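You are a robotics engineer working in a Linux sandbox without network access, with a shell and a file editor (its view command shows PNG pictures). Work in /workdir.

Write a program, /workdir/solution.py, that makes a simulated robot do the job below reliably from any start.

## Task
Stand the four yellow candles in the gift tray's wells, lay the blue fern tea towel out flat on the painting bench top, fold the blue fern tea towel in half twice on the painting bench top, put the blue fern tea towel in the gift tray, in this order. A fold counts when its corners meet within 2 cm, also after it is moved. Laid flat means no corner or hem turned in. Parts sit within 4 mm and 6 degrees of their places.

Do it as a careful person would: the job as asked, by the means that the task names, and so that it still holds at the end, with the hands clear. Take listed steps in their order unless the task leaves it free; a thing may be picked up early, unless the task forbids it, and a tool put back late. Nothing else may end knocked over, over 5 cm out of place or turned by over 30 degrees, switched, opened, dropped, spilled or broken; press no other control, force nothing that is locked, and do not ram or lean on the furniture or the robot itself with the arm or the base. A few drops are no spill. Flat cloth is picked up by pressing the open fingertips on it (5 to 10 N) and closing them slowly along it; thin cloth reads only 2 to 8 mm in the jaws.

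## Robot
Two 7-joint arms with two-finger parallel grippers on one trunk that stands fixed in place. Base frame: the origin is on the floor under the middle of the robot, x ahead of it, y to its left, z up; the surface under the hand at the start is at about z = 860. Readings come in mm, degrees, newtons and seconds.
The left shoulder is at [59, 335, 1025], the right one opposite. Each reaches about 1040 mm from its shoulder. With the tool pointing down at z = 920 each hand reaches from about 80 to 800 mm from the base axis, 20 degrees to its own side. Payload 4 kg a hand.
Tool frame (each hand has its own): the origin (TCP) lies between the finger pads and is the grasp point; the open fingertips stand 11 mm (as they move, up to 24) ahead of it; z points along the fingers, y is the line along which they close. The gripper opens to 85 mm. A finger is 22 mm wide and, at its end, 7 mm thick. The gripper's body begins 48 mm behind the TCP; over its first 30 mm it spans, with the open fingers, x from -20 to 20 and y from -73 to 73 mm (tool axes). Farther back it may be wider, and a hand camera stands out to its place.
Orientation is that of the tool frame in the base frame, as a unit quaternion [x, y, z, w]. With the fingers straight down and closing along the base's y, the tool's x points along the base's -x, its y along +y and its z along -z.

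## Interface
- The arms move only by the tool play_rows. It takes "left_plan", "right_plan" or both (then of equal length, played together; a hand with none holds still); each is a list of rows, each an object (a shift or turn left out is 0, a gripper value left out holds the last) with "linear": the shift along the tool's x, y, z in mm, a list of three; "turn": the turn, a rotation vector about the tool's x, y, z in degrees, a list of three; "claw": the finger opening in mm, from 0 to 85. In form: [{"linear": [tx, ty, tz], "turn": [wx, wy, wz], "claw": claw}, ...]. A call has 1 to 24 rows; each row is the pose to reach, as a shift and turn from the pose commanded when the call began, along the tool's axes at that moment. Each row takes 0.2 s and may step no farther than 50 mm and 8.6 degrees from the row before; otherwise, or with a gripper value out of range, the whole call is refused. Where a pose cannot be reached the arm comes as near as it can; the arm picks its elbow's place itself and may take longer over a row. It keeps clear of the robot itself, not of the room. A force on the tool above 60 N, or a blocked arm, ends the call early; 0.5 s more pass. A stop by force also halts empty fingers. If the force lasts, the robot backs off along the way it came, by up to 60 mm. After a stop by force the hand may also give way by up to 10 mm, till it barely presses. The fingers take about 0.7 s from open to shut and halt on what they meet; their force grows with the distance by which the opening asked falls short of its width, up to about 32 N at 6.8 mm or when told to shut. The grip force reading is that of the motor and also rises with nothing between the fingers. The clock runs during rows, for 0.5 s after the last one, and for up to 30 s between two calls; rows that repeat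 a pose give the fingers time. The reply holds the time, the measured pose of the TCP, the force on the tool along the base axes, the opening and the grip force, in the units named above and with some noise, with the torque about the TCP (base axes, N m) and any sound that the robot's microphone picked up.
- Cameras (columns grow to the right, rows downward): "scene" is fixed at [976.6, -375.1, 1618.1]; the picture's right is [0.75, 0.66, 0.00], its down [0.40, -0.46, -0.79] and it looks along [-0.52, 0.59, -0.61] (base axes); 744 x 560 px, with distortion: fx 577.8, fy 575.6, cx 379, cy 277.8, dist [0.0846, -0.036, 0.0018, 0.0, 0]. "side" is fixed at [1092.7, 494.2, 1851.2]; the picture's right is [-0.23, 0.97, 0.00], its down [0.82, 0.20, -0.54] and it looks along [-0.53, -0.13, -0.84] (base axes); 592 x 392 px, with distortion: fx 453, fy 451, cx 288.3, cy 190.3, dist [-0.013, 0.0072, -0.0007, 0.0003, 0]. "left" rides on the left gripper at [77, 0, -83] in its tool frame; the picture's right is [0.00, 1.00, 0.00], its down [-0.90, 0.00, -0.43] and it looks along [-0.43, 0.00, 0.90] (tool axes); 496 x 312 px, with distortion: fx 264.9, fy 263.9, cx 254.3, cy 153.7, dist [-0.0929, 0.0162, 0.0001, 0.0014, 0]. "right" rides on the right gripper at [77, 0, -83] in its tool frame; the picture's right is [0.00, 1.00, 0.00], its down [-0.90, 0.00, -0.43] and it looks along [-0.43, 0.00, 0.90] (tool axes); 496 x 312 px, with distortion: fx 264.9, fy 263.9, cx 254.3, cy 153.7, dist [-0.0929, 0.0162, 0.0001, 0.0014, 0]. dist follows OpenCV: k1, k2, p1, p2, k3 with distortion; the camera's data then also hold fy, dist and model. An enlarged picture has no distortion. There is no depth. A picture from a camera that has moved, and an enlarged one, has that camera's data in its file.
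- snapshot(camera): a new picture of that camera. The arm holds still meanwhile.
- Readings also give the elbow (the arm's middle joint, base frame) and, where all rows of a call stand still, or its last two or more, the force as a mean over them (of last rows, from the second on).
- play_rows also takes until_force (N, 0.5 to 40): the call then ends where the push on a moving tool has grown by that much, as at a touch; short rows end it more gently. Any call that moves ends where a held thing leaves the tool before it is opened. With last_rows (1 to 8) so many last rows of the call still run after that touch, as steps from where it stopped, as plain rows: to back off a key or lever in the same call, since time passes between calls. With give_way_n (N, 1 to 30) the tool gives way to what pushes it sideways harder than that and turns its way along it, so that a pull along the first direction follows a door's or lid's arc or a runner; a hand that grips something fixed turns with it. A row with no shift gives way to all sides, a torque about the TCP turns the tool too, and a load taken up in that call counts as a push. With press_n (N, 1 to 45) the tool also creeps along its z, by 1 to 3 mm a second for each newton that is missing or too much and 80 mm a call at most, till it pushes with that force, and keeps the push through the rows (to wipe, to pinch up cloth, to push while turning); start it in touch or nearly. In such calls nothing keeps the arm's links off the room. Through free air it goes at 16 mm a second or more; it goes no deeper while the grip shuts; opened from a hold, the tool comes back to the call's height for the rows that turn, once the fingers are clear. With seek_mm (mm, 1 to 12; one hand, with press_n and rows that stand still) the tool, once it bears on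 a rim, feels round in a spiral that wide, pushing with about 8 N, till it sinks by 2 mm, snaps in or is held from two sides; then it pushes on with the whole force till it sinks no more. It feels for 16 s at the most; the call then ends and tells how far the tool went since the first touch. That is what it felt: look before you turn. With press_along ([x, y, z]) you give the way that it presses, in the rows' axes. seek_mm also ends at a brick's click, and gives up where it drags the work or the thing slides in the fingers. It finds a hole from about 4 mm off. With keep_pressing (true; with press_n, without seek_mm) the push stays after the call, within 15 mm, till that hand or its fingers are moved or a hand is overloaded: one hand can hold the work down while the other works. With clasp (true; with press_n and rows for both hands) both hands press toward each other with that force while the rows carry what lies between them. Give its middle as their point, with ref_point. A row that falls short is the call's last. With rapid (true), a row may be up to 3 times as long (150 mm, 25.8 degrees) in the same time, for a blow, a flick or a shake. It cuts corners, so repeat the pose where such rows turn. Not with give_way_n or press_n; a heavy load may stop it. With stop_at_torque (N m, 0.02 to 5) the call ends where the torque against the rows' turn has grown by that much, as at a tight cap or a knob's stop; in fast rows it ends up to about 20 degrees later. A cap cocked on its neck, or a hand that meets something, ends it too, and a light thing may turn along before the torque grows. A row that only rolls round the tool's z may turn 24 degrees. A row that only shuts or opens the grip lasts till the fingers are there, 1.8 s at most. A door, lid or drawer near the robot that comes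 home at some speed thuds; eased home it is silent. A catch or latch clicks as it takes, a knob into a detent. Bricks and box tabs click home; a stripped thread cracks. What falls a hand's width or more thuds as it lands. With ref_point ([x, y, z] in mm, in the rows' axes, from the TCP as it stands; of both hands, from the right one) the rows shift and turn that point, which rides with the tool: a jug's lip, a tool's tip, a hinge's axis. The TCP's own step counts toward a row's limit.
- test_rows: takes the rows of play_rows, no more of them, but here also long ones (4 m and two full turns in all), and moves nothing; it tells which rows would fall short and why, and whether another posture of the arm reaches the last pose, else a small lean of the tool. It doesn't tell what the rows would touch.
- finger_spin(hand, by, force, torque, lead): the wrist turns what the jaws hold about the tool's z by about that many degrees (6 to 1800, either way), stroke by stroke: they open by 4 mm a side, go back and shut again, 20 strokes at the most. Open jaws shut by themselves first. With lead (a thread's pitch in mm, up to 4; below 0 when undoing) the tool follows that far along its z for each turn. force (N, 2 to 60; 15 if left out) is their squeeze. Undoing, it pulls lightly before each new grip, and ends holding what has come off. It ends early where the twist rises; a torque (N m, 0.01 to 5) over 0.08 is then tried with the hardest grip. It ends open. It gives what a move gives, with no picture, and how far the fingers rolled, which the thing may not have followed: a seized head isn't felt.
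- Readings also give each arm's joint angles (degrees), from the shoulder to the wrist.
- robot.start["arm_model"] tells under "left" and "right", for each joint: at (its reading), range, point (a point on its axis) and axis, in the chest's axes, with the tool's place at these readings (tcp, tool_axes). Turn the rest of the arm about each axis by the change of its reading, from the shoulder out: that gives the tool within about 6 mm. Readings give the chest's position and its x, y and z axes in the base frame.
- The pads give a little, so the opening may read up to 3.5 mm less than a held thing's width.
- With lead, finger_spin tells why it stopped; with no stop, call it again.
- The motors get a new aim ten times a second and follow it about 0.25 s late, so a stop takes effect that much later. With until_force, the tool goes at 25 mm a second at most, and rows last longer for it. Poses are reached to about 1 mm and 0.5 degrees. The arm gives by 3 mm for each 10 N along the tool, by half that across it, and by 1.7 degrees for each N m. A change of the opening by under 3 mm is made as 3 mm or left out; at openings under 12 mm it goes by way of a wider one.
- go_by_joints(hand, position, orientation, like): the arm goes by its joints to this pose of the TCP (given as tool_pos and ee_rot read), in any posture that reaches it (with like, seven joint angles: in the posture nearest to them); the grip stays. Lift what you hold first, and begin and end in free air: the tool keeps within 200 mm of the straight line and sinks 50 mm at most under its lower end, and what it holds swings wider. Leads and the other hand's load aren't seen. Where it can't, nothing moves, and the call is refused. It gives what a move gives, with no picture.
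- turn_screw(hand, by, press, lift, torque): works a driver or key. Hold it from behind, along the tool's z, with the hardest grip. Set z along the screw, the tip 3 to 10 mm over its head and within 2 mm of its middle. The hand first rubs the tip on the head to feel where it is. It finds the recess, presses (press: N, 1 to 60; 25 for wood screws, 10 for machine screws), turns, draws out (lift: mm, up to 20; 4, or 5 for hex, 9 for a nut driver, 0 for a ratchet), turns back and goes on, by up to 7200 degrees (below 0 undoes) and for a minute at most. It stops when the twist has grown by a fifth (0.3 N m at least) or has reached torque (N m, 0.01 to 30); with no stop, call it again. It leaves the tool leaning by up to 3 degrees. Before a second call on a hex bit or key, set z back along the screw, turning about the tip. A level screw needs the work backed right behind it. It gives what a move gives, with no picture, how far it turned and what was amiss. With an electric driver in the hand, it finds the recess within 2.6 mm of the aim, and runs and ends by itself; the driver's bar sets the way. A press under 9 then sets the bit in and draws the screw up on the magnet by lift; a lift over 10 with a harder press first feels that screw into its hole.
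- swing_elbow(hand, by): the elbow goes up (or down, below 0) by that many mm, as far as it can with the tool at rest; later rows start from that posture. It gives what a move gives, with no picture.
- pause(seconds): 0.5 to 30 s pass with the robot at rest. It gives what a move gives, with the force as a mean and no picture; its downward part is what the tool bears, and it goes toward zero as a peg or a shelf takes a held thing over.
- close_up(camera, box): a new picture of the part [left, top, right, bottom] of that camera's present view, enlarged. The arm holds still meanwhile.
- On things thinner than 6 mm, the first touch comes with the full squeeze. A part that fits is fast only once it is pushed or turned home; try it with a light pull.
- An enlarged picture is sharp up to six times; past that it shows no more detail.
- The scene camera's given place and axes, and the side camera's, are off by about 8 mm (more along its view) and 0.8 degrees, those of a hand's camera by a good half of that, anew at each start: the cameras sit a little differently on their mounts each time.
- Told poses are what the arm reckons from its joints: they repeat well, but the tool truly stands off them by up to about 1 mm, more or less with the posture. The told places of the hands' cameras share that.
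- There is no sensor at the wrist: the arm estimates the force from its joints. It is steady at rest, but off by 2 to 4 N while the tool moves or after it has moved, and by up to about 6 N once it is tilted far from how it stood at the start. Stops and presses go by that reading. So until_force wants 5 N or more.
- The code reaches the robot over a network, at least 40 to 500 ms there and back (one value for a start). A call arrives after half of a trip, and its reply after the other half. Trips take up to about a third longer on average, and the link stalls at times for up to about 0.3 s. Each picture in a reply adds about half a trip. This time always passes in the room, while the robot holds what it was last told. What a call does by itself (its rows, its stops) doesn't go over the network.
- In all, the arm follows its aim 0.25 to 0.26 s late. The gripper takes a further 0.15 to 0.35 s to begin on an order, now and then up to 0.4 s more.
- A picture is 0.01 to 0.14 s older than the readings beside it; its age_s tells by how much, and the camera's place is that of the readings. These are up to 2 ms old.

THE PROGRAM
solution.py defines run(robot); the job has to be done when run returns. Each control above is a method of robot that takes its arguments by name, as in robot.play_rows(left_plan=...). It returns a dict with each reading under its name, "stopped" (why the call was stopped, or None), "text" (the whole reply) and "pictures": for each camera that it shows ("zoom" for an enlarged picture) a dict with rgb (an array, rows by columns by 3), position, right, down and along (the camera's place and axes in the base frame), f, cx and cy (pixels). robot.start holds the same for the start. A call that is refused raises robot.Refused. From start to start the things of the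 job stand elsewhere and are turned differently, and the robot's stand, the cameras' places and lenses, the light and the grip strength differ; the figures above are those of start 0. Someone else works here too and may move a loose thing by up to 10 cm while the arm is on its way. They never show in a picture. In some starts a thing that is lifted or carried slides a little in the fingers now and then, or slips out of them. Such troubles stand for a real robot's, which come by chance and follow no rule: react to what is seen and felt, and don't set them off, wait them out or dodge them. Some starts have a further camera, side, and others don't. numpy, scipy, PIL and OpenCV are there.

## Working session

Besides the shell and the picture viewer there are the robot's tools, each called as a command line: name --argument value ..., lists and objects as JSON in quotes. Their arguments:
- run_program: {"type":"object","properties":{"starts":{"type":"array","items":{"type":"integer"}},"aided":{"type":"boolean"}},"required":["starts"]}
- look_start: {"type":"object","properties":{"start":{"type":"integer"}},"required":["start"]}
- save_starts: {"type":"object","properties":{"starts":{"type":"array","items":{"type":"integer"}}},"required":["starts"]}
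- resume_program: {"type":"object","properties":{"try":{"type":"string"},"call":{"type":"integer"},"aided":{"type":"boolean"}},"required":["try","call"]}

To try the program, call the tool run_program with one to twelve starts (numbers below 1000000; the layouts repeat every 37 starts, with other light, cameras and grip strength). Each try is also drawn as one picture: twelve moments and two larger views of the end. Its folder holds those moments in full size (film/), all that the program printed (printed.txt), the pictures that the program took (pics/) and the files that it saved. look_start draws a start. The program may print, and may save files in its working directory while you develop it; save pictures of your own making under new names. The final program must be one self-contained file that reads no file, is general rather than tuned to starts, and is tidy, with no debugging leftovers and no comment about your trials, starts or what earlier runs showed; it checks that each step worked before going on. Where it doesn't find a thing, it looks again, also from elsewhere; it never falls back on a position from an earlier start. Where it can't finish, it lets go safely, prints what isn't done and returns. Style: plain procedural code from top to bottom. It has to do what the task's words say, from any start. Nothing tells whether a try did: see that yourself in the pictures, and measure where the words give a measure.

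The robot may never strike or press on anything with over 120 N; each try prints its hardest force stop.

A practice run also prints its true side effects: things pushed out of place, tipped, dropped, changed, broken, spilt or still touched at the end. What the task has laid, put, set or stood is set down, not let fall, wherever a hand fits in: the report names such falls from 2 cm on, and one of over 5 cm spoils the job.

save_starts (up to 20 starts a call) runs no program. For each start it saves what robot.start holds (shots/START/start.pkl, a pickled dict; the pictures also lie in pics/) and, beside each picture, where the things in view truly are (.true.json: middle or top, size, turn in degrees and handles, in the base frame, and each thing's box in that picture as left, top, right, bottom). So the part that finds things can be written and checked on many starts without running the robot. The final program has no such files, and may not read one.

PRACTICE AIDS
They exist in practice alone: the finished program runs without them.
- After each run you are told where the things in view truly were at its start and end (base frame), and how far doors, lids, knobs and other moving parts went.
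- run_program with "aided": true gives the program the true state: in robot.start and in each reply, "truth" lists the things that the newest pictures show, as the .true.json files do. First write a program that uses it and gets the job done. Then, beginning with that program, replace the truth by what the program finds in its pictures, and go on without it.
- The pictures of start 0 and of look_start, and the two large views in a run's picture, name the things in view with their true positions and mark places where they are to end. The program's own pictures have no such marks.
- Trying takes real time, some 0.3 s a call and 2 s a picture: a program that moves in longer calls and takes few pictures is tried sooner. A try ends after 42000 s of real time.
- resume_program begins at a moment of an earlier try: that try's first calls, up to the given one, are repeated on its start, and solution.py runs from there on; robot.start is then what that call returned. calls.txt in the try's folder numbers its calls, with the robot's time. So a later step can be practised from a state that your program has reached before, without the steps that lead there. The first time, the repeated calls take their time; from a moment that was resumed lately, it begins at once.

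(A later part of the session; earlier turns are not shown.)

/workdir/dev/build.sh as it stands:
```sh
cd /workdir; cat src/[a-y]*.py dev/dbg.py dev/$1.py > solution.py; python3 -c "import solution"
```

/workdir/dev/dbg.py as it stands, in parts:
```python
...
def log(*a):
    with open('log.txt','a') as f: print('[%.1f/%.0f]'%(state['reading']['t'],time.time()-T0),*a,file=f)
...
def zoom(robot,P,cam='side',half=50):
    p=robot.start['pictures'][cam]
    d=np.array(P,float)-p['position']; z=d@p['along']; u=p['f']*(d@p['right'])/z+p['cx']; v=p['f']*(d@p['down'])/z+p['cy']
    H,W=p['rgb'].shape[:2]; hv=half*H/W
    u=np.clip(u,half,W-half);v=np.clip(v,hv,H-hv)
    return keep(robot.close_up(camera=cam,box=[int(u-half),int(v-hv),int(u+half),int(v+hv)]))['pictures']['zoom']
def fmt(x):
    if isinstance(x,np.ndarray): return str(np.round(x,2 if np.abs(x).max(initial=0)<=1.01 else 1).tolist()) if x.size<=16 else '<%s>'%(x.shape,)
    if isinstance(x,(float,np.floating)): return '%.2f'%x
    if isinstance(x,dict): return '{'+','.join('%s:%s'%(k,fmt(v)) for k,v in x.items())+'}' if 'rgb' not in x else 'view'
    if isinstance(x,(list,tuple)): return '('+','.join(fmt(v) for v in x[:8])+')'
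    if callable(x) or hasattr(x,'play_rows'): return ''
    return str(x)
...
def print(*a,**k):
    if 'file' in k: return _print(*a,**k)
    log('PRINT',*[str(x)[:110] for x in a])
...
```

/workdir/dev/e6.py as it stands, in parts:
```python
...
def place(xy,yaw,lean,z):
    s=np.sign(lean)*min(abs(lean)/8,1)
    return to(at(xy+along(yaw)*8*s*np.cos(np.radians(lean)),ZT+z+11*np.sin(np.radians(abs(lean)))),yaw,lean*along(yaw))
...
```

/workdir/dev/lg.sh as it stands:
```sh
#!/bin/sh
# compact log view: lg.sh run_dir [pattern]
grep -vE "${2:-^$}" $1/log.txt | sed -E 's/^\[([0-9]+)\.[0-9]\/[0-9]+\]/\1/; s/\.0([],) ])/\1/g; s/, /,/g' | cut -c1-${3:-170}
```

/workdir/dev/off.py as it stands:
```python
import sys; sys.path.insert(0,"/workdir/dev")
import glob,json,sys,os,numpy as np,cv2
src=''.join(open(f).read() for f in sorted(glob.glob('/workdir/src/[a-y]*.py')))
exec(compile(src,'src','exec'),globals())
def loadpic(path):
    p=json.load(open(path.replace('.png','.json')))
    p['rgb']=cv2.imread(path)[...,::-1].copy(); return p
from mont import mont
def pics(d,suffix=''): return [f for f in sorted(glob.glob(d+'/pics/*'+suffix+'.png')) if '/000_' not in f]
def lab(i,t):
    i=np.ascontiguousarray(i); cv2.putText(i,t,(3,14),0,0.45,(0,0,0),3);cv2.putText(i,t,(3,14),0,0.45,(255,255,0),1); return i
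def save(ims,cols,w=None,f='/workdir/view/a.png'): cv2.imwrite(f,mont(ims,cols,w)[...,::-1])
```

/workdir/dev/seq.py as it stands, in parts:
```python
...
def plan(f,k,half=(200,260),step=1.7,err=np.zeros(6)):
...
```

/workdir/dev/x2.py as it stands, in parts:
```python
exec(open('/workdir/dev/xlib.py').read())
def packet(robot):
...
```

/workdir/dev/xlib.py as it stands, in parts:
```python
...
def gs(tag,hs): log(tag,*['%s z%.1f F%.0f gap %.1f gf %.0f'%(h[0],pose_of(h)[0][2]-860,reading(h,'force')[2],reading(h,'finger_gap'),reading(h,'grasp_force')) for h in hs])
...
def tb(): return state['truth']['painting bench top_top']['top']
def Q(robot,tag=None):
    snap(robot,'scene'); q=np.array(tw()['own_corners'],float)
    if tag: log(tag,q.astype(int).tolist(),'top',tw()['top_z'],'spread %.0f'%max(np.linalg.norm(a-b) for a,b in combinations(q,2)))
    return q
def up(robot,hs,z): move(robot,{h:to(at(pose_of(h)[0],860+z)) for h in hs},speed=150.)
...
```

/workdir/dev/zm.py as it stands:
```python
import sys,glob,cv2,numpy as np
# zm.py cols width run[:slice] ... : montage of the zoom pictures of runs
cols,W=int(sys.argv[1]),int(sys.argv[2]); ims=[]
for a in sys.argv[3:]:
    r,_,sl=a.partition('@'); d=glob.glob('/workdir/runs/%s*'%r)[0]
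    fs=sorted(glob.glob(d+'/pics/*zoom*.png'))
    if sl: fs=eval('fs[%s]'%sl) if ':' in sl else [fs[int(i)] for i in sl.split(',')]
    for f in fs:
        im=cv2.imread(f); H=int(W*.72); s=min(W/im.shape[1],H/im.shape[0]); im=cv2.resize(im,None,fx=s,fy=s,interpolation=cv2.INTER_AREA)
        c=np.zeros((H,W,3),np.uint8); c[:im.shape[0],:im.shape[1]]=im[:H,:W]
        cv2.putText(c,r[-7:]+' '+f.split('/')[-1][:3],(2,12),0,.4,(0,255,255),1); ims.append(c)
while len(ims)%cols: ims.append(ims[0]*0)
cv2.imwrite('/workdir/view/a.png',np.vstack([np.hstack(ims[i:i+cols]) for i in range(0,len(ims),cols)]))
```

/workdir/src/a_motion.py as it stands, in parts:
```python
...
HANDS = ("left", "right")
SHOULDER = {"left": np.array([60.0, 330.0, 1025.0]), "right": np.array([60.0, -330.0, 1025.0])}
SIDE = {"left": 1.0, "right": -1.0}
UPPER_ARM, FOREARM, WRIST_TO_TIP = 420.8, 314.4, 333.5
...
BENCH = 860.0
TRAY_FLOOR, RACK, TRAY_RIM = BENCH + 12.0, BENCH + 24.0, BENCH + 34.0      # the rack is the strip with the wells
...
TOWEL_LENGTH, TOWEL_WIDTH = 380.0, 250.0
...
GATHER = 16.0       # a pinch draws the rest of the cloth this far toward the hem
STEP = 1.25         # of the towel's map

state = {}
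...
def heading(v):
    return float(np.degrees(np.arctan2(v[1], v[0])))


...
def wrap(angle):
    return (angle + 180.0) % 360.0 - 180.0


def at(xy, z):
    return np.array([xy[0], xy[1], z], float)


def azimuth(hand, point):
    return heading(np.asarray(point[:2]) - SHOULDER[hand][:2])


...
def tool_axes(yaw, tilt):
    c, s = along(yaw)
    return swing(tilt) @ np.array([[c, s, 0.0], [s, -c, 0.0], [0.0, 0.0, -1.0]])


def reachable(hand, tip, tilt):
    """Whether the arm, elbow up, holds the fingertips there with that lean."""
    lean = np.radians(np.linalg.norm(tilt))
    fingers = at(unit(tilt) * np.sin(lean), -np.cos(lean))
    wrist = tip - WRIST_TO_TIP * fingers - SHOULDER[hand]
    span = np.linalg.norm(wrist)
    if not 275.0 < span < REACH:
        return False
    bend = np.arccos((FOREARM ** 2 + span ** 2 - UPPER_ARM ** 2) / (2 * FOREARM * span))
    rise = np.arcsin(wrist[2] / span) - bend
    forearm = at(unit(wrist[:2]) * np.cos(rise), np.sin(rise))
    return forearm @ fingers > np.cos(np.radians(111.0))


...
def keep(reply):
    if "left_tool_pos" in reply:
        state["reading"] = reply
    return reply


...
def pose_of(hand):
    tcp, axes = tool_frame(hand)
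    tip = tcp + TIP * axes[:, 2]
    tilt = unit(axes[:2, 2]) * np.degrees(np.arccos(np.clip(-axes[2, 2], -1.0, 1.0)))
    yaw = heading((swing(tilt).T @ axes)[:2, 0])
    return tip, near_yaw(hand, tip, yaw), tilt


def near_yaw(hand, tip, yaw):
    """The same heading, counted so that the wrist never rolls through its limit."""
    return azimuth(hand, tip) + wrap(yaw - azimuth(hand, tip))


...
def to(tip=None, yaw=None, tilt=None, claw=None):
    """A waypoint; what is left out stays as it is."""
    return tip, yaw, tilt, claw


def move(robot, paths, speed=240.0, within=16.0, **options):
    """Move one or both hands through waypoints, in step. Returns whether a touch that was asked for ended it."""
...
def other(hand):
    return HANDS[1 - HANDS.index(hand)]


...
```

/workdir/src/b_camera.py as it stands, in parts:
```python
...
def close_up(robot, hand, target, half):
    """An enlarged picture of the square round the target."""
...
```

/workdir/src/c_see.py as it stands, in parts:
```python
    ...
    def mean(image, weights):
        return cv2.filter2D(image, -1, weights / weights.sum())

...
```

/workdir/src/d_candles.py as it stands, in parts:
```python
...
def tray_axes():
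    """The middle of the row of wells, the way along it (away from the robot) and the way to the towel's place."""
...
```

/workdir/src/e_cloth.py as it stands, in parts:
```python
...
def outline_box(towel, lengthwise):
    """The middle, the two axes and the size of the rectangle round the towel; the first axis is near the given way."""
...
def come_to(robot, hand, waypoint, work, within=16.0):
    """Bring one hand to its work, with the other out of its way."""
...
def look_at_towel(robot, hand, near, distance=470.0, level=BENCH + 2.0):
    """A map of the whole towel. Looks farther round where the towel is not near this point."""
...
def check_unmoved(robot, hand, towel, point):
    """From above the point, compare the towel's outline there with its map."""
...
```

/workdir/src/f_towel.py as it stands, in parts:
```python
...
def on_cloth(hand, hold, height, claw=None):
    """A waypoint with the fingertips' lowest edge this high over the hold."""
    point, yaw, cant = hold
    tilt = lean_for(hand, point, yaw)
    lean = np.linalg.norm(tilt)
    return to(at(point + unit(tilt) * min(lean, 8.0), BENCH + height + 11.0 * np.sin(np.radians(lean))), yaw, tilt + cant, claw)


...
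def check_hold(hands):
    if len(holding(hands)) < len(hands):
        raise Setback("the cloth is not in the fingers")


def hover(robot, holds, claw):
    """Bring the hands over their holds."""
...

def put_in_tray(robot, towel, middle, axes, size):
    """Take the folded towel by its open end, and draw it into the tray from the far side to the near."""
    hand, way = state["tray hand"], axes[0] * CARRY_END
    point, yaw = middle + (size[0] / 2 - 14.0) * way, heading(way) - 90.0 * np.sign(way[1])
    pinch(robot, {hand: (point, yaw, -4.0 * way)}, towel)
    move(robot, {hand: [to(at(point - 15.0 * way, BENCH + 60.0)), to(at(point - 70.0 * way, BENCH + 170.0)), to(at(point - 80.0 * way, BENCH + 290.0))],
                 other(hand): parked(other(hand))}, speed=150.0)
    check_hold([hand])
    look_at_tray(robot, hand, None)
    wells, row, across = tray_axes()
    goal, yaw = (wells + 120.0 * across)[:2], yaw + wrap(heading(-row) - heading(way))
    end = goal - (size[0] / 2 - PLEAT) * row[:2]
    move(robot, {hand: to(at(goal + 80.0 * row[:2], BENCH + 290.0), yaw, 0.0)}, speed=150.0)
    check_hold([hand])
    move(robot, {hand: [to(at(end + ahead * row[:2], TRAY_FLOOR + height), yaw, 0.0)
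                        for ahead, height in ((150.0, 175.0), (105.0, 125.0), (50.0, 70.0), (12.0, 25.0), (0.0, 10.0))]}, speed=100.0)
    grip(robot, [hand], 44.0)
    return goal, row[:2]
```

View /workdir/view/a.png

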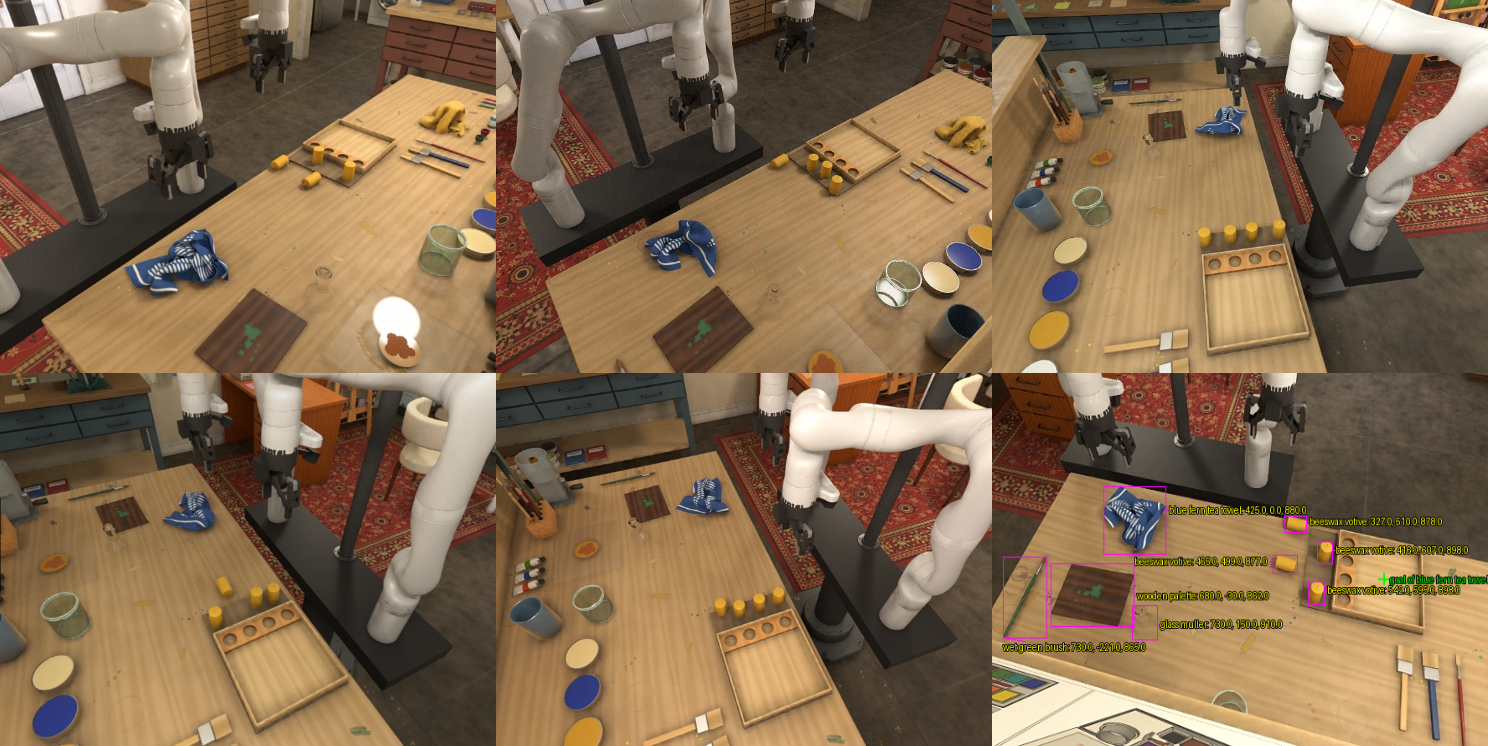

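```bash
cd /workdir && python3 - <<'E'
s=open('src/f_towel.py').read()
i=s.index('def put_in_tray(')
s=s[:i]+'''def scoop_place(near):
    """The hand, and the point of the bench's edge near this one, with which the towel is best taken by its faces."""
    wells, _, across = tray_axes()
    plans = []
    for hand in HANDS:
        for y in near[1] + np.arange(-400.0, 400.0, 10.0):
            point = np.array([state["edge"], y, BENCH])
            wrist = point - WRIST_TO_TIP * tool_axes(0.0, SCOOP)[:, 2]
            if (wells - point) @ across > 225.0 and reachable(hand, point, SCOOP) and np.linalg.norm(wrist - SHOULDER[other(hand)]) > 190.0:
                far = max(np.linalg.norm(wells + 120.0 * across - SHOULDER[hand]) - 650.0, 0.0)
                plans.append((abs(y - near[1]) + 3.0 * far + 40.0 * (hand != state["tray hand"]), hand, point[:2]))
    return min(plans, key=lambda plan: plan[0])[1:]


def slide_to_edge(robot, towel, middle, axes, size):
    """Press on the folded towel, and slide it round till its open end hangs over the bench's edge."""
    point = middle + (size[0] / 2 - OVERHANG - 13.0) * axes[0]
    hand, end = scoop_place(point)
    turn = wrap(180.0 - heading(axes[0]))
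    yaw = min((near_yaw(hand, point, heading(side * axes[0])) for side in (1.0, -1.0)),
              key=lambda yaw: max(abs(yaw - azimuth(hand, point)), abs(yaw + turn - azimuth(hand, end))))
    hover(robot, {hand: (point, yaw, 0.0)}, 85.0)
    check_unmoved(robot, hand, towel, point)
    move(robot, {hand: [on_cloth(hand, (point, yaw, 0.0), height) for height in (20.0, -5.0)]})
    keep(robot.play_rows(**{hand + "_plan": [{}] * 4}, press_n=5.0))
    level, stop = pose_of(hand)[0][2], end + [13.0, 0.0]
    move(robot, {hand: [to(at(point + 0.6 * (stop - point), level), yaw + turn, 0.0), to(at(stop, level))]}, speed=70.0, within=30.0, press_n=5.0)
    return hand, end


def scoop(robot, hand, point):
    """Pass one finger under the end that hangs over the edge at this point, raise it, and shut the other on it."""
    yaw = min((90.0, -90.0), key=lambda yaw: abs(wrap(yaw - azimuth(hand, point))))
    fingers = tool_axes(yaw, SCOOP)[:, 2]
    upward = np.array([-fingers[2], 0.0, fingers[0]])

    def lower_tip(back, height, claw):
        return to(at(point - [back, 0.0], BENCH + height) + 13.0 * (claw / 85.0) ** 3 * fingers + claw / 2 * upward, yaw, SCOOP, claw)

    come_to(robot, hand, lower_tip(80.0, 90.0, 85.0), point)
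    move(robot, {hand: [lower_tip(70.0, -42.0, 85.0), lower_tip(25.0, -42.0, 85.0)]}, speed=150.0)
    move(robot, {hand: [lower_tip(6.0, -42.0, 85.0), lower_tip(6.0, -2.0, 85.0), *(lower_tip(6.0, -2.0, claw) for claw in (70.0, 55.0, 40.0, 24.0))]}, speed=50.0)
    grip(robot, [hand], 0.0)
    check_hold([hand])
    move(robot, {hand: [to(at(point + [15.0, 0.0], BENCH + 70.0)), to(at(point + [70.0, 0.0], BENCH + 170.0), yaw, SCOOP / 2),
                        to(at(point + [120.0, 0.0], BENCH + 260.0), yaw, 0.0)]}, speed=150.0)
    check_hold([hand])
    return yaw


def put_in_tray(robot, hand, yaw):
    """Draw the hanging towel over the tray's far rim into its place."""
    wells, row, across = tray_axes()
    goal, row, yaw = (wells + 120.0 * across)[:2], row[:2], yaw + heading(row)
    end = goal - (TOWEL_LENGTH / 4 - OVERHANG + 8.0) * row
    lean = next((lean for lean in (40.0, 30.0, 20.0) if reachable(hand, at(end, TRAY_FLOOR), lean * row)), 10.0)
    move(robot, {hand: to(at(goal + 165.0 * row, BENCH + 250.0), yaw, 0.0)}, speed=150.0)
    check_hold([hand])
    move(robot, {hand: [to(at(goal + ahead * row, BENCH + height), yaw, 0.0) for ahead, height in ((165.0, 185.0), (110.0, 140.0))]
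                 + [to(at(end + ahead * row, TRAY_FLOOR + height), yaw, lean * row) for ahead, height in ((90.0, 70.0), (30.0, 32.0), (0.0, 14.0))]}, speed=100.0)
    grip(robot, [hand], 20.0)
    move(robot, {hand: [to(at(end - 32.0 * row, TRAY_FLOOR + 45.0)), to(at(end - 40.0 * row, BENCH + 120.0), yaw, 0.0)]}, speed=100.0)
    return goal, row
'''
open('src/f_towel.py','w').write(s)
s=open('src/a_motion.py').read()
s=s.replace('''STEP = 1.25 ''','''OVERHANG = 40.0     # of the folded towel over the bench's edge, where it is taken by its faces
SCOOP = np.array([50.0, 0.0])       # the fingers' lean for that
STEP = 1.25 ''')
s=s.replace('275.0 < span','255.0 < span')
open('src/a_motion.py','w').write(s)
E
cat > dev/x4.py <<'E'
exec(open('/workdir/dev/xlib.py').read())
def stroke(robot,hand,point,way,level,press=8.,path=((-30,16),(-14,11),(0,4)),yaw=None):
    yaw=min((near_yaw(hand,point,heading(way)+s) for s in (90,-90)),key=lambda y:abs(y-azimuth(hand,point)))
    if pose_of(hand)[0][2]>BENCH+60: come_to(robot,hand,on_cloth(hand,(point+path[0][0]*way,yaw,0.),100.,0.),point)
    else: move(robot,{hand:[to(at(pose_of(hand)[0],BENCH+40)),on_cloth(hand,(point+path[0][0]*way,yaw,0.),40.,0.)]})
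    move(robot,{hand:[on_cloth(hand,(point+a*way,yaw,0.),level+h,0.) for a,h in path]},speed=80.)
    keep(robot.play_rows(**{hand+'_plan':[{}]*5},press_n=press)); gs('pressed',[hand]); Q(robot,'  pressed')
    up(robot,[hand],45); Q(robot,'  ironed')
def go(robot,iron=False):
    q=Q(robot,'before'); near=q[:,:2].mean(0)-[62,95]; state['edge']=tb()[0]-430
    t=look_at_towel(robot,'right',near,300.,BENCH+5); middle,axes,size=outline_box(t,[0,1.])
    if iron:
        stroke(robot,'left',middle+(size[0]/2-10)*axes[0]+(size[1]/2-13)*axes[1],axes[0],4.)
        t=look_at_towel(robot,'right',near,300.,BENCH+5); middle,axes,size=outline_box(t,[0,1.])
    global check_unmoved; check_unmoved=lambda *a:None
    hand,end=slide_to_edge(robot,t,middle,axes,size); log('edge',hand,fmt(end))
    up(robot,[hand],100); Q(robot,'slid')
    global grip; g=grip
    def grip(robot,hs,o,**k):
        zoom(robot,pose_of(hs[0])[0],'scene',55); g(robot,hs,o,**k); gs('grip',hs); Q(robot,'  grip'); zoom(robot,pose_of(hs[0])[0],'scene',55)
    yaw=scoop(robot,hand,end); Q(robot,'hanging'); zoom(robot,pose_of(hand)[0]-[0,0,80],'scene',110)
    goal,row=put_in_tray(robot,hand,yaw); Q(robot,'left')
    look_at_towel(robot,hand,goal,330.,TRAY_FLOOR+6)
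E
sh dev/build.sh x4; cat > dev/queue.txt <<'E'
go(robot,True)
E
```

```text
(no output)
```

resume_program --try "024_start25" --call 93 --aided true

```text
start 25: the program ran to its end; ended at 240 s after 49 calls; force stops 0; side effects: none; picture: runs/033_start25/film.png
truly, at the start (base frame, mm): beeswax votive middle [450.0, 81.0, 898.0], turned -102.0 degrees; beeswax votive middle [512.0, 95.0, 898.0], turned -90.0 degrees; beeswax votive middle [577.0, 95.0, 898.0], turned -90.0 degrees; beeswax votive middle [631.0, 66.0, 898.0], turned 94.0 degrees; blue fern tea towel middle [535.0, -472.0, 878.0], its own corners [[451.0, -566.0, 861.0], [570.0, -540.0, 861.0], [621.0, -490.0, 896.0], [523.0, -390.0, 861.0]], 28% lying open; painting bench top top [840.0, 150.0, 860.0], turned -90.0 degrees; gift tray top [545.0, 297.0, 872.0], turned -90.0 degrees; gift parts board middle [545.0, 230.0, 864.0], turned -90.0 degrees; gift tray middle [545.0, 270.0, 881.0], turned -90.0 degrees
truly, at the end (base frame, mm): beeswax votive middle [450.0, 81.0, 898.0], turned -102.0 degrees; beeswax votive middle [512.0, 95.0, 898.0], turned -90.0 degrees; beeswax votive middle [577.0, 95.0, 898.0], turned -90.0 degrees; beeswax votive middle [631.0, 66.0, 898.0], turned 94.0 degrees; blue fern tea towel middle [533.0, 300.0, 876.0], its own corners [[442.0, 362.0, 876.0], [451.0, 363.0, 881.0], [444.0, 361.0, 873.0], [445.0, 360.0, 875.0]], 26% lying open; painting bench top top [840.0, 150.0, 860.0], turned -90.0 degrees; gift tray top [545.0, 297.0, 872.0], turned -90.0 degrees; gift tray middle [545.0, 270.0, 881.0], turned -90.0 degrees; gift parts board middle [545.0, 230.0, 864.0], turned -90.0 degrees; wide priming brush middle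 [811.0, 350.0, 866.0], turned -92.0 degrees; blue handled flat brush middle [811.0, 421.0, 866.0], turned -87.0 degrees
```

```bash
cd /workdir; for r in 033; do sh dev/lg.sh runs/${r}_start25; done; python3 dev/zm.py 4 400 033@-7:
```

```text
166 EXP go(robot,True)
166 before [[663,15,865],[662,4,878],[663,16,861],[661,12,863]] top 881 spread 21
178 pressed l z3.9 F8 gap 0 gf 19
178   pressed [[664,15,862],[665,6,863],[663,16,861],[662,12,861]] top 880 spread 10
180   ironed [[664,15,864],[664,6,870],[663,16,861],[662,12,863]] top 881 spread 13
205 edge left [410,-51.4]
207 slid [[374,13,849],[378,12,863],[388,12,835],[386,8,842]] top 875 spread 30
218 grip l z2 F-1 gap 4.7 gf 24
218   grip [[370,11,877],[382,12,884],[367,5,859],[371,3,863]] top 888 spread 30
222 hanging [[520,13,1157],[537,18,1151],[499,3,1148],[509,0,1144]] top 1167 spread 41
232 grip l z27 F-1 gap 20 gf 0
232   grip [[453,362,904],[462,363,904],[446,357,888],[448,354,891]] top 913 spread 23
234 left [[442,362,876],[451,363,881],[444,361,873],[445,360,875]] top 888 spread 11
```

View /workdir/view/a.png

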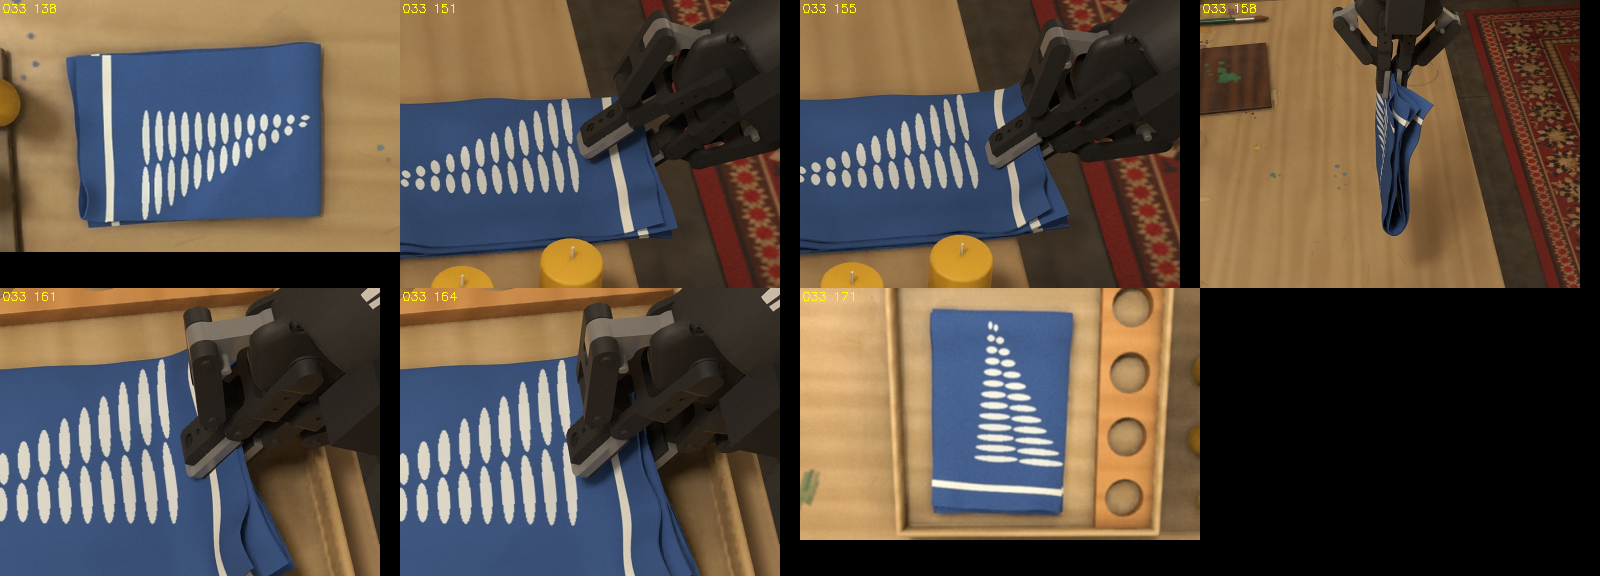

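```bash
cd /workdir
sed -i 's/OVERHANG + 8.0) \* row/OVERHANG - 2.0) * row/' src/f_towel.py
awk '$2>222 && $2<263' runs/024_start27/calls.txt | tr '\n' ';'; echo; awk '$2>210 && $2<240' runs/024_start13/calls.txt | tr '\n' ';'; sh dev/lg.sh runs/024_start27 | sed -n '/FOLD1/,/FOLD2/p'
```

```text
97 224.1 s play_rows;98 227.2 s play_rows;99 227.4 s snapshot;100 227.7 s close_up;101 232.9 s play_rows;102 233.1 s snapshot;103 235.5 s play_rows;104 241.8 s play_rows;105 244.1 s play_rows;106 244.2 s snapshot;107 244.8 s snapshot;108 246.8 s play_rows;109 248.5 s play_rows;110 249.8 s play_rows;111 251.3 s play_rows;112 253.2 s play_rows;113 255.2 s play_rows;114 256.4 s play_rows;115 259.5 s play_rows;116 262.8 s play_rows;
98 210.9 s play_rows;99 214.8 s play_rows;100 214.9 s snapshot;101 215.2 s close_up;102 219.2 s play_rows;103 219.3 s snapshot;104 221.0 s play_rows;105 227.3 s play_rows;106 229.1 s play_rows;107 229.3 s snapshot;108 229.8 s snapshot;109 231.8 s play_rows;110 233.5 s play_rows;111 234.5 s play_rows;112 236.1 s play_rows;113 238.7 s play_rows;227 FOLD1
227 pinch {left:([502.3,0.8],89.42),right:([499,-329.7],-90.58)}
241   shut l z1 gap 2.4 gf 30 r z1 gap 3.2 gf 9
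244   seen [([726,14],1)]
244 corner_near -> [726.3,14.4]
244   seen [([724,-355],0.98)]
244 corner_near -> [724.4,-354.9]
246   tips {left:[694.5,-5],right:[692.9,-335.3]}
262 SEE area 0.500
262 corners [[725,-356,870],[673,-354,868],[676,21,867],[720,19,873]] open 0.51 top 881.0
262 outline_box -> ([663,-168.7],[[-0.01,1],[1,0.01]],[388.8,126.1])
262 FOLD2
```

```bash
cd /workdir && cat > dev/x5.py <<'E'
exec(open('/workdir/dev/xlib.py').read())
def see(robot,tag,tips):
    Q(robot,tag); zoom(robot,at(tips['left']+[0,10],872),'scene',26); close_up(robot,'left',at(tips['left']+[0,15],870),45.)
def rel(robot,ahead=1.):
    tips={h:pose_of(h)[0][:2] for h in HANDS}; w=np.array([ahead,0.]); level=BENCH+2
    see(robot,'held',tips)
    grip(robot,HANDS,50.); see(robot,'open',tips)
    move(robot,{h:to(at(tips[h],level+34)) for h in HANDS}); see(robot,'up',tips)
    grip(robot,HANDS,0.)
    move(robot,{h:[to(at(tips[h]+a*w,level+z)) for a,z in ((-2,15),(13,11),(23,4))] for h in HANDS},speed=60.); see(robot,'stroked',tips)
E
sh dev/build.sh x5; cat > dev/queue.txt <<'E'
rel(robot)
E
```

```text
(no output)
```

resume_program --try "024_start27" --call 108 --aided true

```text
start 27: the program ran to its end; ended at 259 s after 19 calls; force stops 0; side effects: fern towel is still touched; picture: runs/034_start27/film.png
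truly, at the start (base frame, mm): beeswax votive middle [490.0, 69.0, 898.0], turned -142.0 degrees; beeswax votive middle [553.0, 73.0, 898.0], turned -45.0 degrees; beeswax votive middle [622.0, 75.0, 898.0], turned 96.0 degrees; beeswax votive middle [692.0, 95.0, 898.0], turned -90.0 degrees; blue fern tea towel middle [593.0, -397.0, 879.0], its own corners [[509.0, -492.0, 880.0], [625.0, -468.0, 861.0], [745.0, -396.0, 861.0], [578.0, -311.0, 871.0]], 27% lying open; painting bench top top [890.0, 150.0, 860.0], turned -90.0 degrees; gift tray top [595.0, 297.0, 872.0], turned -90.0 degrees
truly, at the end (base frame, mm): beeswax votive middle [490.0, 69.0, 898.0], turned -142.0 degrees; beeswax votive middle [553.0, 73.0, 898.0], turned -45.0 degrees; beeswax votive middle [622.0, 75.0, 898.0], turned 96.0 degrees; beeswax votive middle [692.0, 97.0, 898.0], turned -92.0 degrees; blue fern tea towel middle [662.0, -168.0, 862.0], its own corners [[727.0, -356.0, 867.0], [675.0, -354.0, 868.0], [680.0, 21.0, 866.0], [726.0, 18.0, 868.0]], 52% lying open; painting bench top top [890.0, 150.0, 860.0], turned -90.0 degrees; gift tray top [595.0, 297.0, 872.0], turned -90.0 degrees; glass muller middle [880.0, -350.0, 910.0], turned 90.0 degrees; wooden palette middle [830.0, -530.0, 862.0], turned -86.0 degrees; gift parts board middle [595.0, 230.0, 864.0], turned -90.0 degrees; gift tray middle [595.0, 270.0, 881.0], turned -90.0 degrees; rinsing jar middle [1040.0, -70.0, 910.0], turned 90.0 degrees; glass mulling slab middle [1070.0, -350.0, 865.0], turned -90.0 degrees; wide priming brush middle [861.0, 350.0, 866.0], turned -92.0 degrees; open wax polish tin middle [1090.0, 60.0, 871.0], turned 90.0 degrees; open blue paint tin middle [1090.0, 170.0, 871.0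], turned 90.0 degrees
truly, parts that move: painting bench top far right drawer slides from 0 (shut) to 601 (open) mm: 0 at the start, 0 to 0 on the way, 0 at the end; painting bench top right drawer slides from 0 (shut) to 601 (open) mm: 0 at the start, 0 to 0 on the way, 0 at the end; painting bench bottom far right drawer slides from 0 (shut) to 601 (open) mm: 0 at the start, 0 to 0 on the way, 0 at the end; painting bench bottom right drawer slides from 0 (shut) to 601 (open) mm: 0 at the start, 0 to 0 on the way, 0 at the end
```

```bash
cd /workdir; for r in 034; do sh dev/lg.sh runs/${r}_start27; done; python3 dev/zm.py 4 400 034@-8,-6,-4,-2,-7,-5,-3,-1
```

```text
246 EXP rel(robot)
246 held [[724,-356,871],[692,-353,870],[693,19,868],[722,18,873]] top 885 spread 376
250 open [[726,-356,870],[675,-354,868],[680,21,866],[724,18,872]] top 881 spread 380
252 up [[725,-356,871],[674,-354,868],[680,21,866],[722,18,873]] top 881 spread 380
258 stroked [[727,-356,867],[675,-354,868],[680,21,866],[726,18,869]] top 881 spread 380
```

View /workdir/view/a.png

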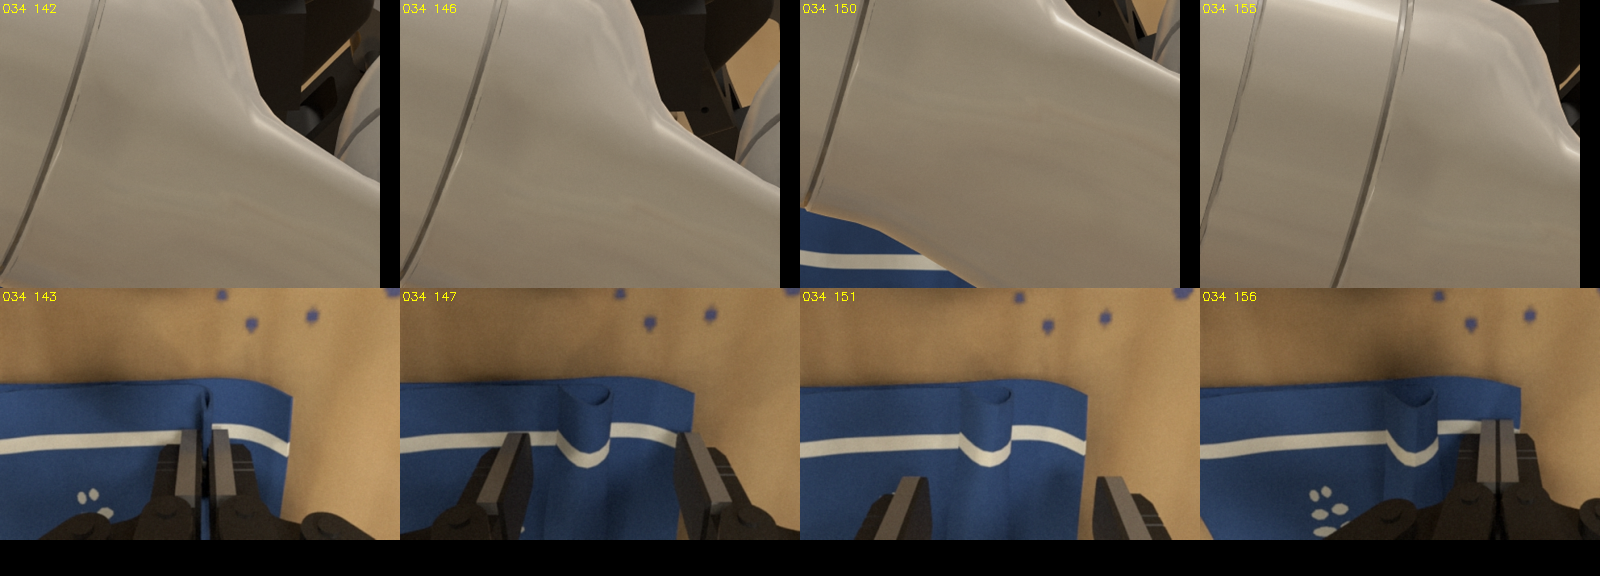

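```bash
cd /workdir && cat > dev/x5.py <<'E'
exec(open('/workdir/dev/xlib.py').read())
def see(robot,tag,tips):
    Q(robot,tag)
    for h in HANDS: close_up(robot,h,at(tips[h]+[5,15*SIDE[h]],870),48.)
def rel(robot,*strokes):
    tips={h:pose_of(h)[0][:2] for h in HANDS}; w=np.array([1.,0.])
    grip(robot,HANDS,50.)
    move(robot,{h:to(at(tips[h],BENCH+38)) for h in HANDS})
    grip(robot,HANDS,0.)
    for k,paths in enumerate(strokes):
        move(robot,{h:[to(at(tips[h]+a*w+[0,SIDE[h]*5*k],BENCH+z)) for a,z in ((p[0][0],34),*p)] for h,p in zip(HANDS,paths)},speed=70.)
        if k==len(strokes)-1: keep(robot.play_rows(**{h+'_plan':[{}]*5 for h in HANDS},press_n=8.))
        up(robot,HANDS,38); see(robot,'stroked',tips)
A=((-30,11),(5,11),(18,8)); B=((-32,7),(-12,8),(0,16),(12,16),(24,8)); C=((-8,9),(14,8),(26,5))
E
sh dev/build.sh x5; cat > dev/queue.txt <<'E'
rel(robot,(A,B),(C,C))
E
```

```text
(no output)
```

resume_program --try "024_start27" --call 108 --aided true

```text
start 27: the program ran to its end; ended at 264 s after 17 calls; force stops 0; side effects: fern towel is still touched; picture: runs/035_start27/film.png
truly, at the start (base frame, mm): beeswax votive middle [490.0, 69.0, 898.0], turned -142.0 degrees; beeswax votive middle [553.0, 73.0, 898.0], turned -45.0 degrees; beeswax votive middle [622.0, 75.0, 898.0], turned 96.0 degrees; beeswax votive middle [692.0, 95.0, 898.0], turned -90.0 degrees; blue fern tea towel middle [593.0, -397.0, 879.0], its own corners [[509.0, -492.0, 880.0], [625.0, -468.0, 861.0], [745.0, -396.0, 861.0], [578.0, -311.0, 871.0]], 27% lying open; painting bench top top [890.0, 150.0, 860.0], turned -90.0 degrees; gift tray top [595.0, 297.0, 872.0], turned -90.0 degrees
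truly, at the end (base frame, mm): beeswax votive middle [490.0, 69.0, 898.0], turned -142.0 degrees; beeswax votive middle [553.0, 73.0, 898.0], turned -45.0 degrees; beeswax votive middle [622.0, 75.0, 898.0], turned 96.0 degrees; beeswax votive middle [692.0, 97.0, 898.0], turned -92.0 degrees; blue fern tea towel middle [668.0, -168.0, 863.0], its own corners [[726.0, -356.0, 870.0], [727.0, -352.0, 898.0], [727.0, 17.0, 873.0], [726.0, 18.0, 870.0]], 52% lying open; painting bench top top [890.0, 150.0, 860.0], turned -90.0 degrees; gift tray top [595.0, 297.0, 872.0], turned -90.0 degrees; glass muller middle [880.0, -350.0, 910.0], turned 90.0 degrees; wooden palette middle [830.0, -530.0, 862.0], turned -86.0 degrees; gift parts board middle [595.0, 230.0, 864.0], turned -90.0 degrees; gift tray middle [595.0, 270.0, 881.0], turned -90.0 degrees; rinsing jar middle [1040.0, -70.0, 910.0], turned 90.0 degrees; glass mulling slab middle [1070.0, -350.0, 865.0], turned -90.0 degrees; wide priming brush middle [861.0, 350.0, 866.0], turned -92.0 degrees; open wax polish tin middle [1090.0, 60.0, 871.0], turned 90.0 degrees; open blue paint tin middle [1090.0, 170.0, 871.0], turned 90.0 degrees
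```

```bash
cd /workdir; for r in 035; do sh dev/lg.sh runs/${r}_start27; done; python3 dev/zm.py 4 400 035@-4:
```

```text
246 EXP rel(robot,(A,B),(C,C))
256 stroked [[726,-356,869],[710,-344,876],[719,18,877],[723,18,873]] top 878 spread 374
262 stroked [[726,-356,870],[727,-352,898],[727,17,873],[726,18,870]] top 898 spread 374
```

View /workdir/view/a.png

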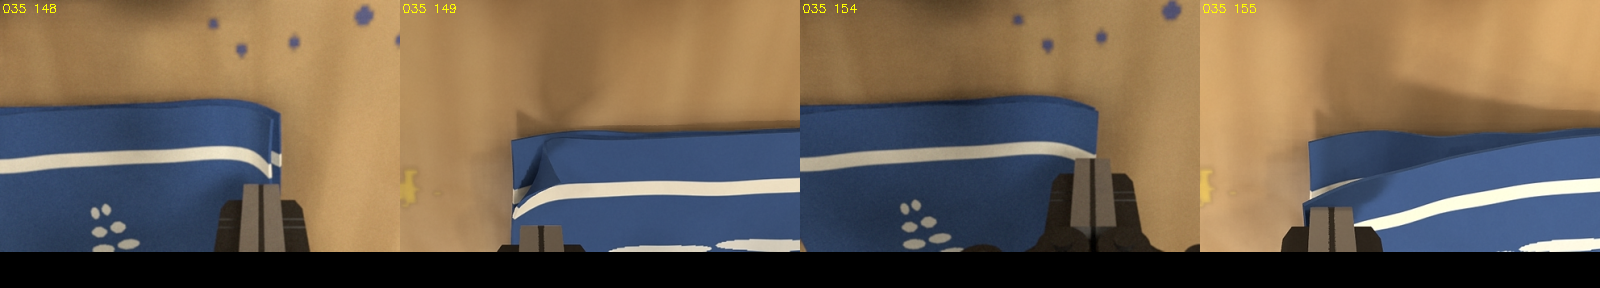

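```bash
cd /workdir
N=9 STEPMM=3.4 python3 dev/seq.py runs/024_start21 runs/024_start24 runs/024_start32 runs/024_start34 runs/024_start11 runs/024_start31 | tail -3; python3 -c "
import cv2;print(cv2.imread('/workdir/view/a.png').shape)"
```

```text
(714, 1386, 3)
```

View /workdir/view/a.png

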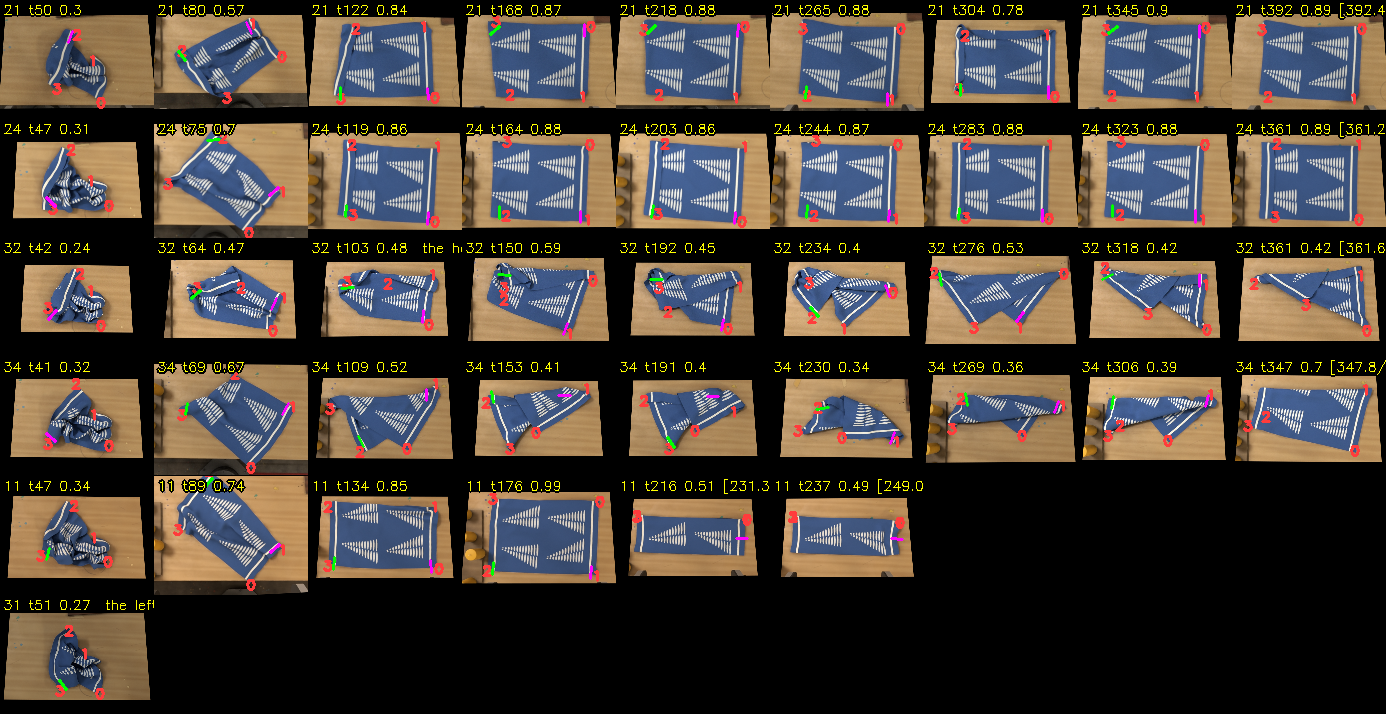

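```bash
cd /workdir && N=7 STEPMM=3.0 python3 dev/seq.py runs/024_start13 runs/024_start17 runs/024_start23 runs/024_start25 runs/024_start27 | tail -3; cat dev/k4.py; sh dev/lg.sh runs/024_start34 | sed -n '8,16p'; sh dev/lg.sh runs/024_start32 | sed -n '8,16p'
```

```text
exec(open('/workdir/dev/seq.py').read().split("if __name__")[0])
class R: pass
def mk(d):
    L=open(d+'/log.txt').read(); err=np.array(ast.literal_eval(re.findall(r'mounting_error -> (\[.*\])',L)[-1]))
    pl=np.array(ast.literal_eval(re.search(r'room (\[.*\])',L).group(1)))
    return err,pl
ims=[]
for spec in sys.argv[1:]:
    d,idx=spec.split(':'); d='/workdir/runs/'+d; err,pl=mk(d)
    state['edge']=pl[0]-155; state['place']=pl; state['missed']=[]; state['tray side']=np.array([0,1.,0]); state['room']={1.:147.,-1.:-280.}
    ks=looks(d); fs=pics(d,'_zoom')[-len(ks):]
    for i in (map(int,idx.split(',')) if idx else range(len(ks))):
        v=lens(loadpic(fs[i]),err); H,W=v['rgb'].shape[:2]; c=on_plane(v,[[W/2,H/2]],BENCH)[0][:2]
        t=towel_map(v,c,(260,300)); t['middle']=t['points'][t['cloth']].mean(0); cs=towel_corners(t)
        k=dict(ks[i]); p=spread_corners(t,cs); h=long_hem(t,cs,[])
        if p is not None: k['pinch']=[]; k['note']='spread %s'%[round(unevenness(x)) for x in p]
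        elif h is not None: k['pinch']=[(n,*x[0][0],x[0][1]) for n,x in h.items()]; k['note']='lay'
        else:
            got=[]; paths=[]
            pinch=lambda r,h,*a: got.append(h); move=lambda r,p,**kk: paths.append(p); grip=lambda *a:None
            e=drag(None,t,cs,[],True); k['pinch']=[(n,*x[0],x[1]) for n,x in got[0].items()]; k['note']='%s %s'%('lift' if len(list(paths[0].values())[0])==3 else 'slide',(e[0]-pl).round())
        ims.append(plan(fs[i],k,step=2.2,err=err))
save(ims,7)
55   shut r z0 gap 2.7 gf 10
69 SEE area 0.667
69 corners [[366,-149,853],[572,-294,861],[683,-94,861],[545,86,861]] open 0.67 top 898.0
69   seen [([366,-147],1),([569,-294],1)]
69 pinch {left:([567.7,67],79.24),right:([567.3,-267.8],-118.75)}
82   shut l z0 gap 11.6 gf 22 r z1 gap 6.5 gf 5
89   taut True W 395 l z268 gap 3.5 gf 22 r z269 gap 2.4 gf 23
94   tips {left:[657.7,124.7],right:[657.5,-264.1]}
109 SEE area 0.517
51   shut r z4 gap 5.5 gf 28
64 SEE area 0.480
64 corners [[469,-88,863],[582,-125,862],[616,20,870],[617,171,861]] open 0.47 top 897.0
64   seen [([468,-90],1),([581,-126],1)]
64 pinch {left:([594.1,172.2],44.68),right:([562,-93.5],-114.78)}
75   shut l z2 gap 6.7 gf 23 r z4 gap 5.5 gf 19
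80   taut True W 296 l z265 gap 5.9 gf 20 r z265 gap 5.2 gf 18
85   tips {left:[660.4,149],right:[658.1,-145.5]}
103 SEE area 0.486
```

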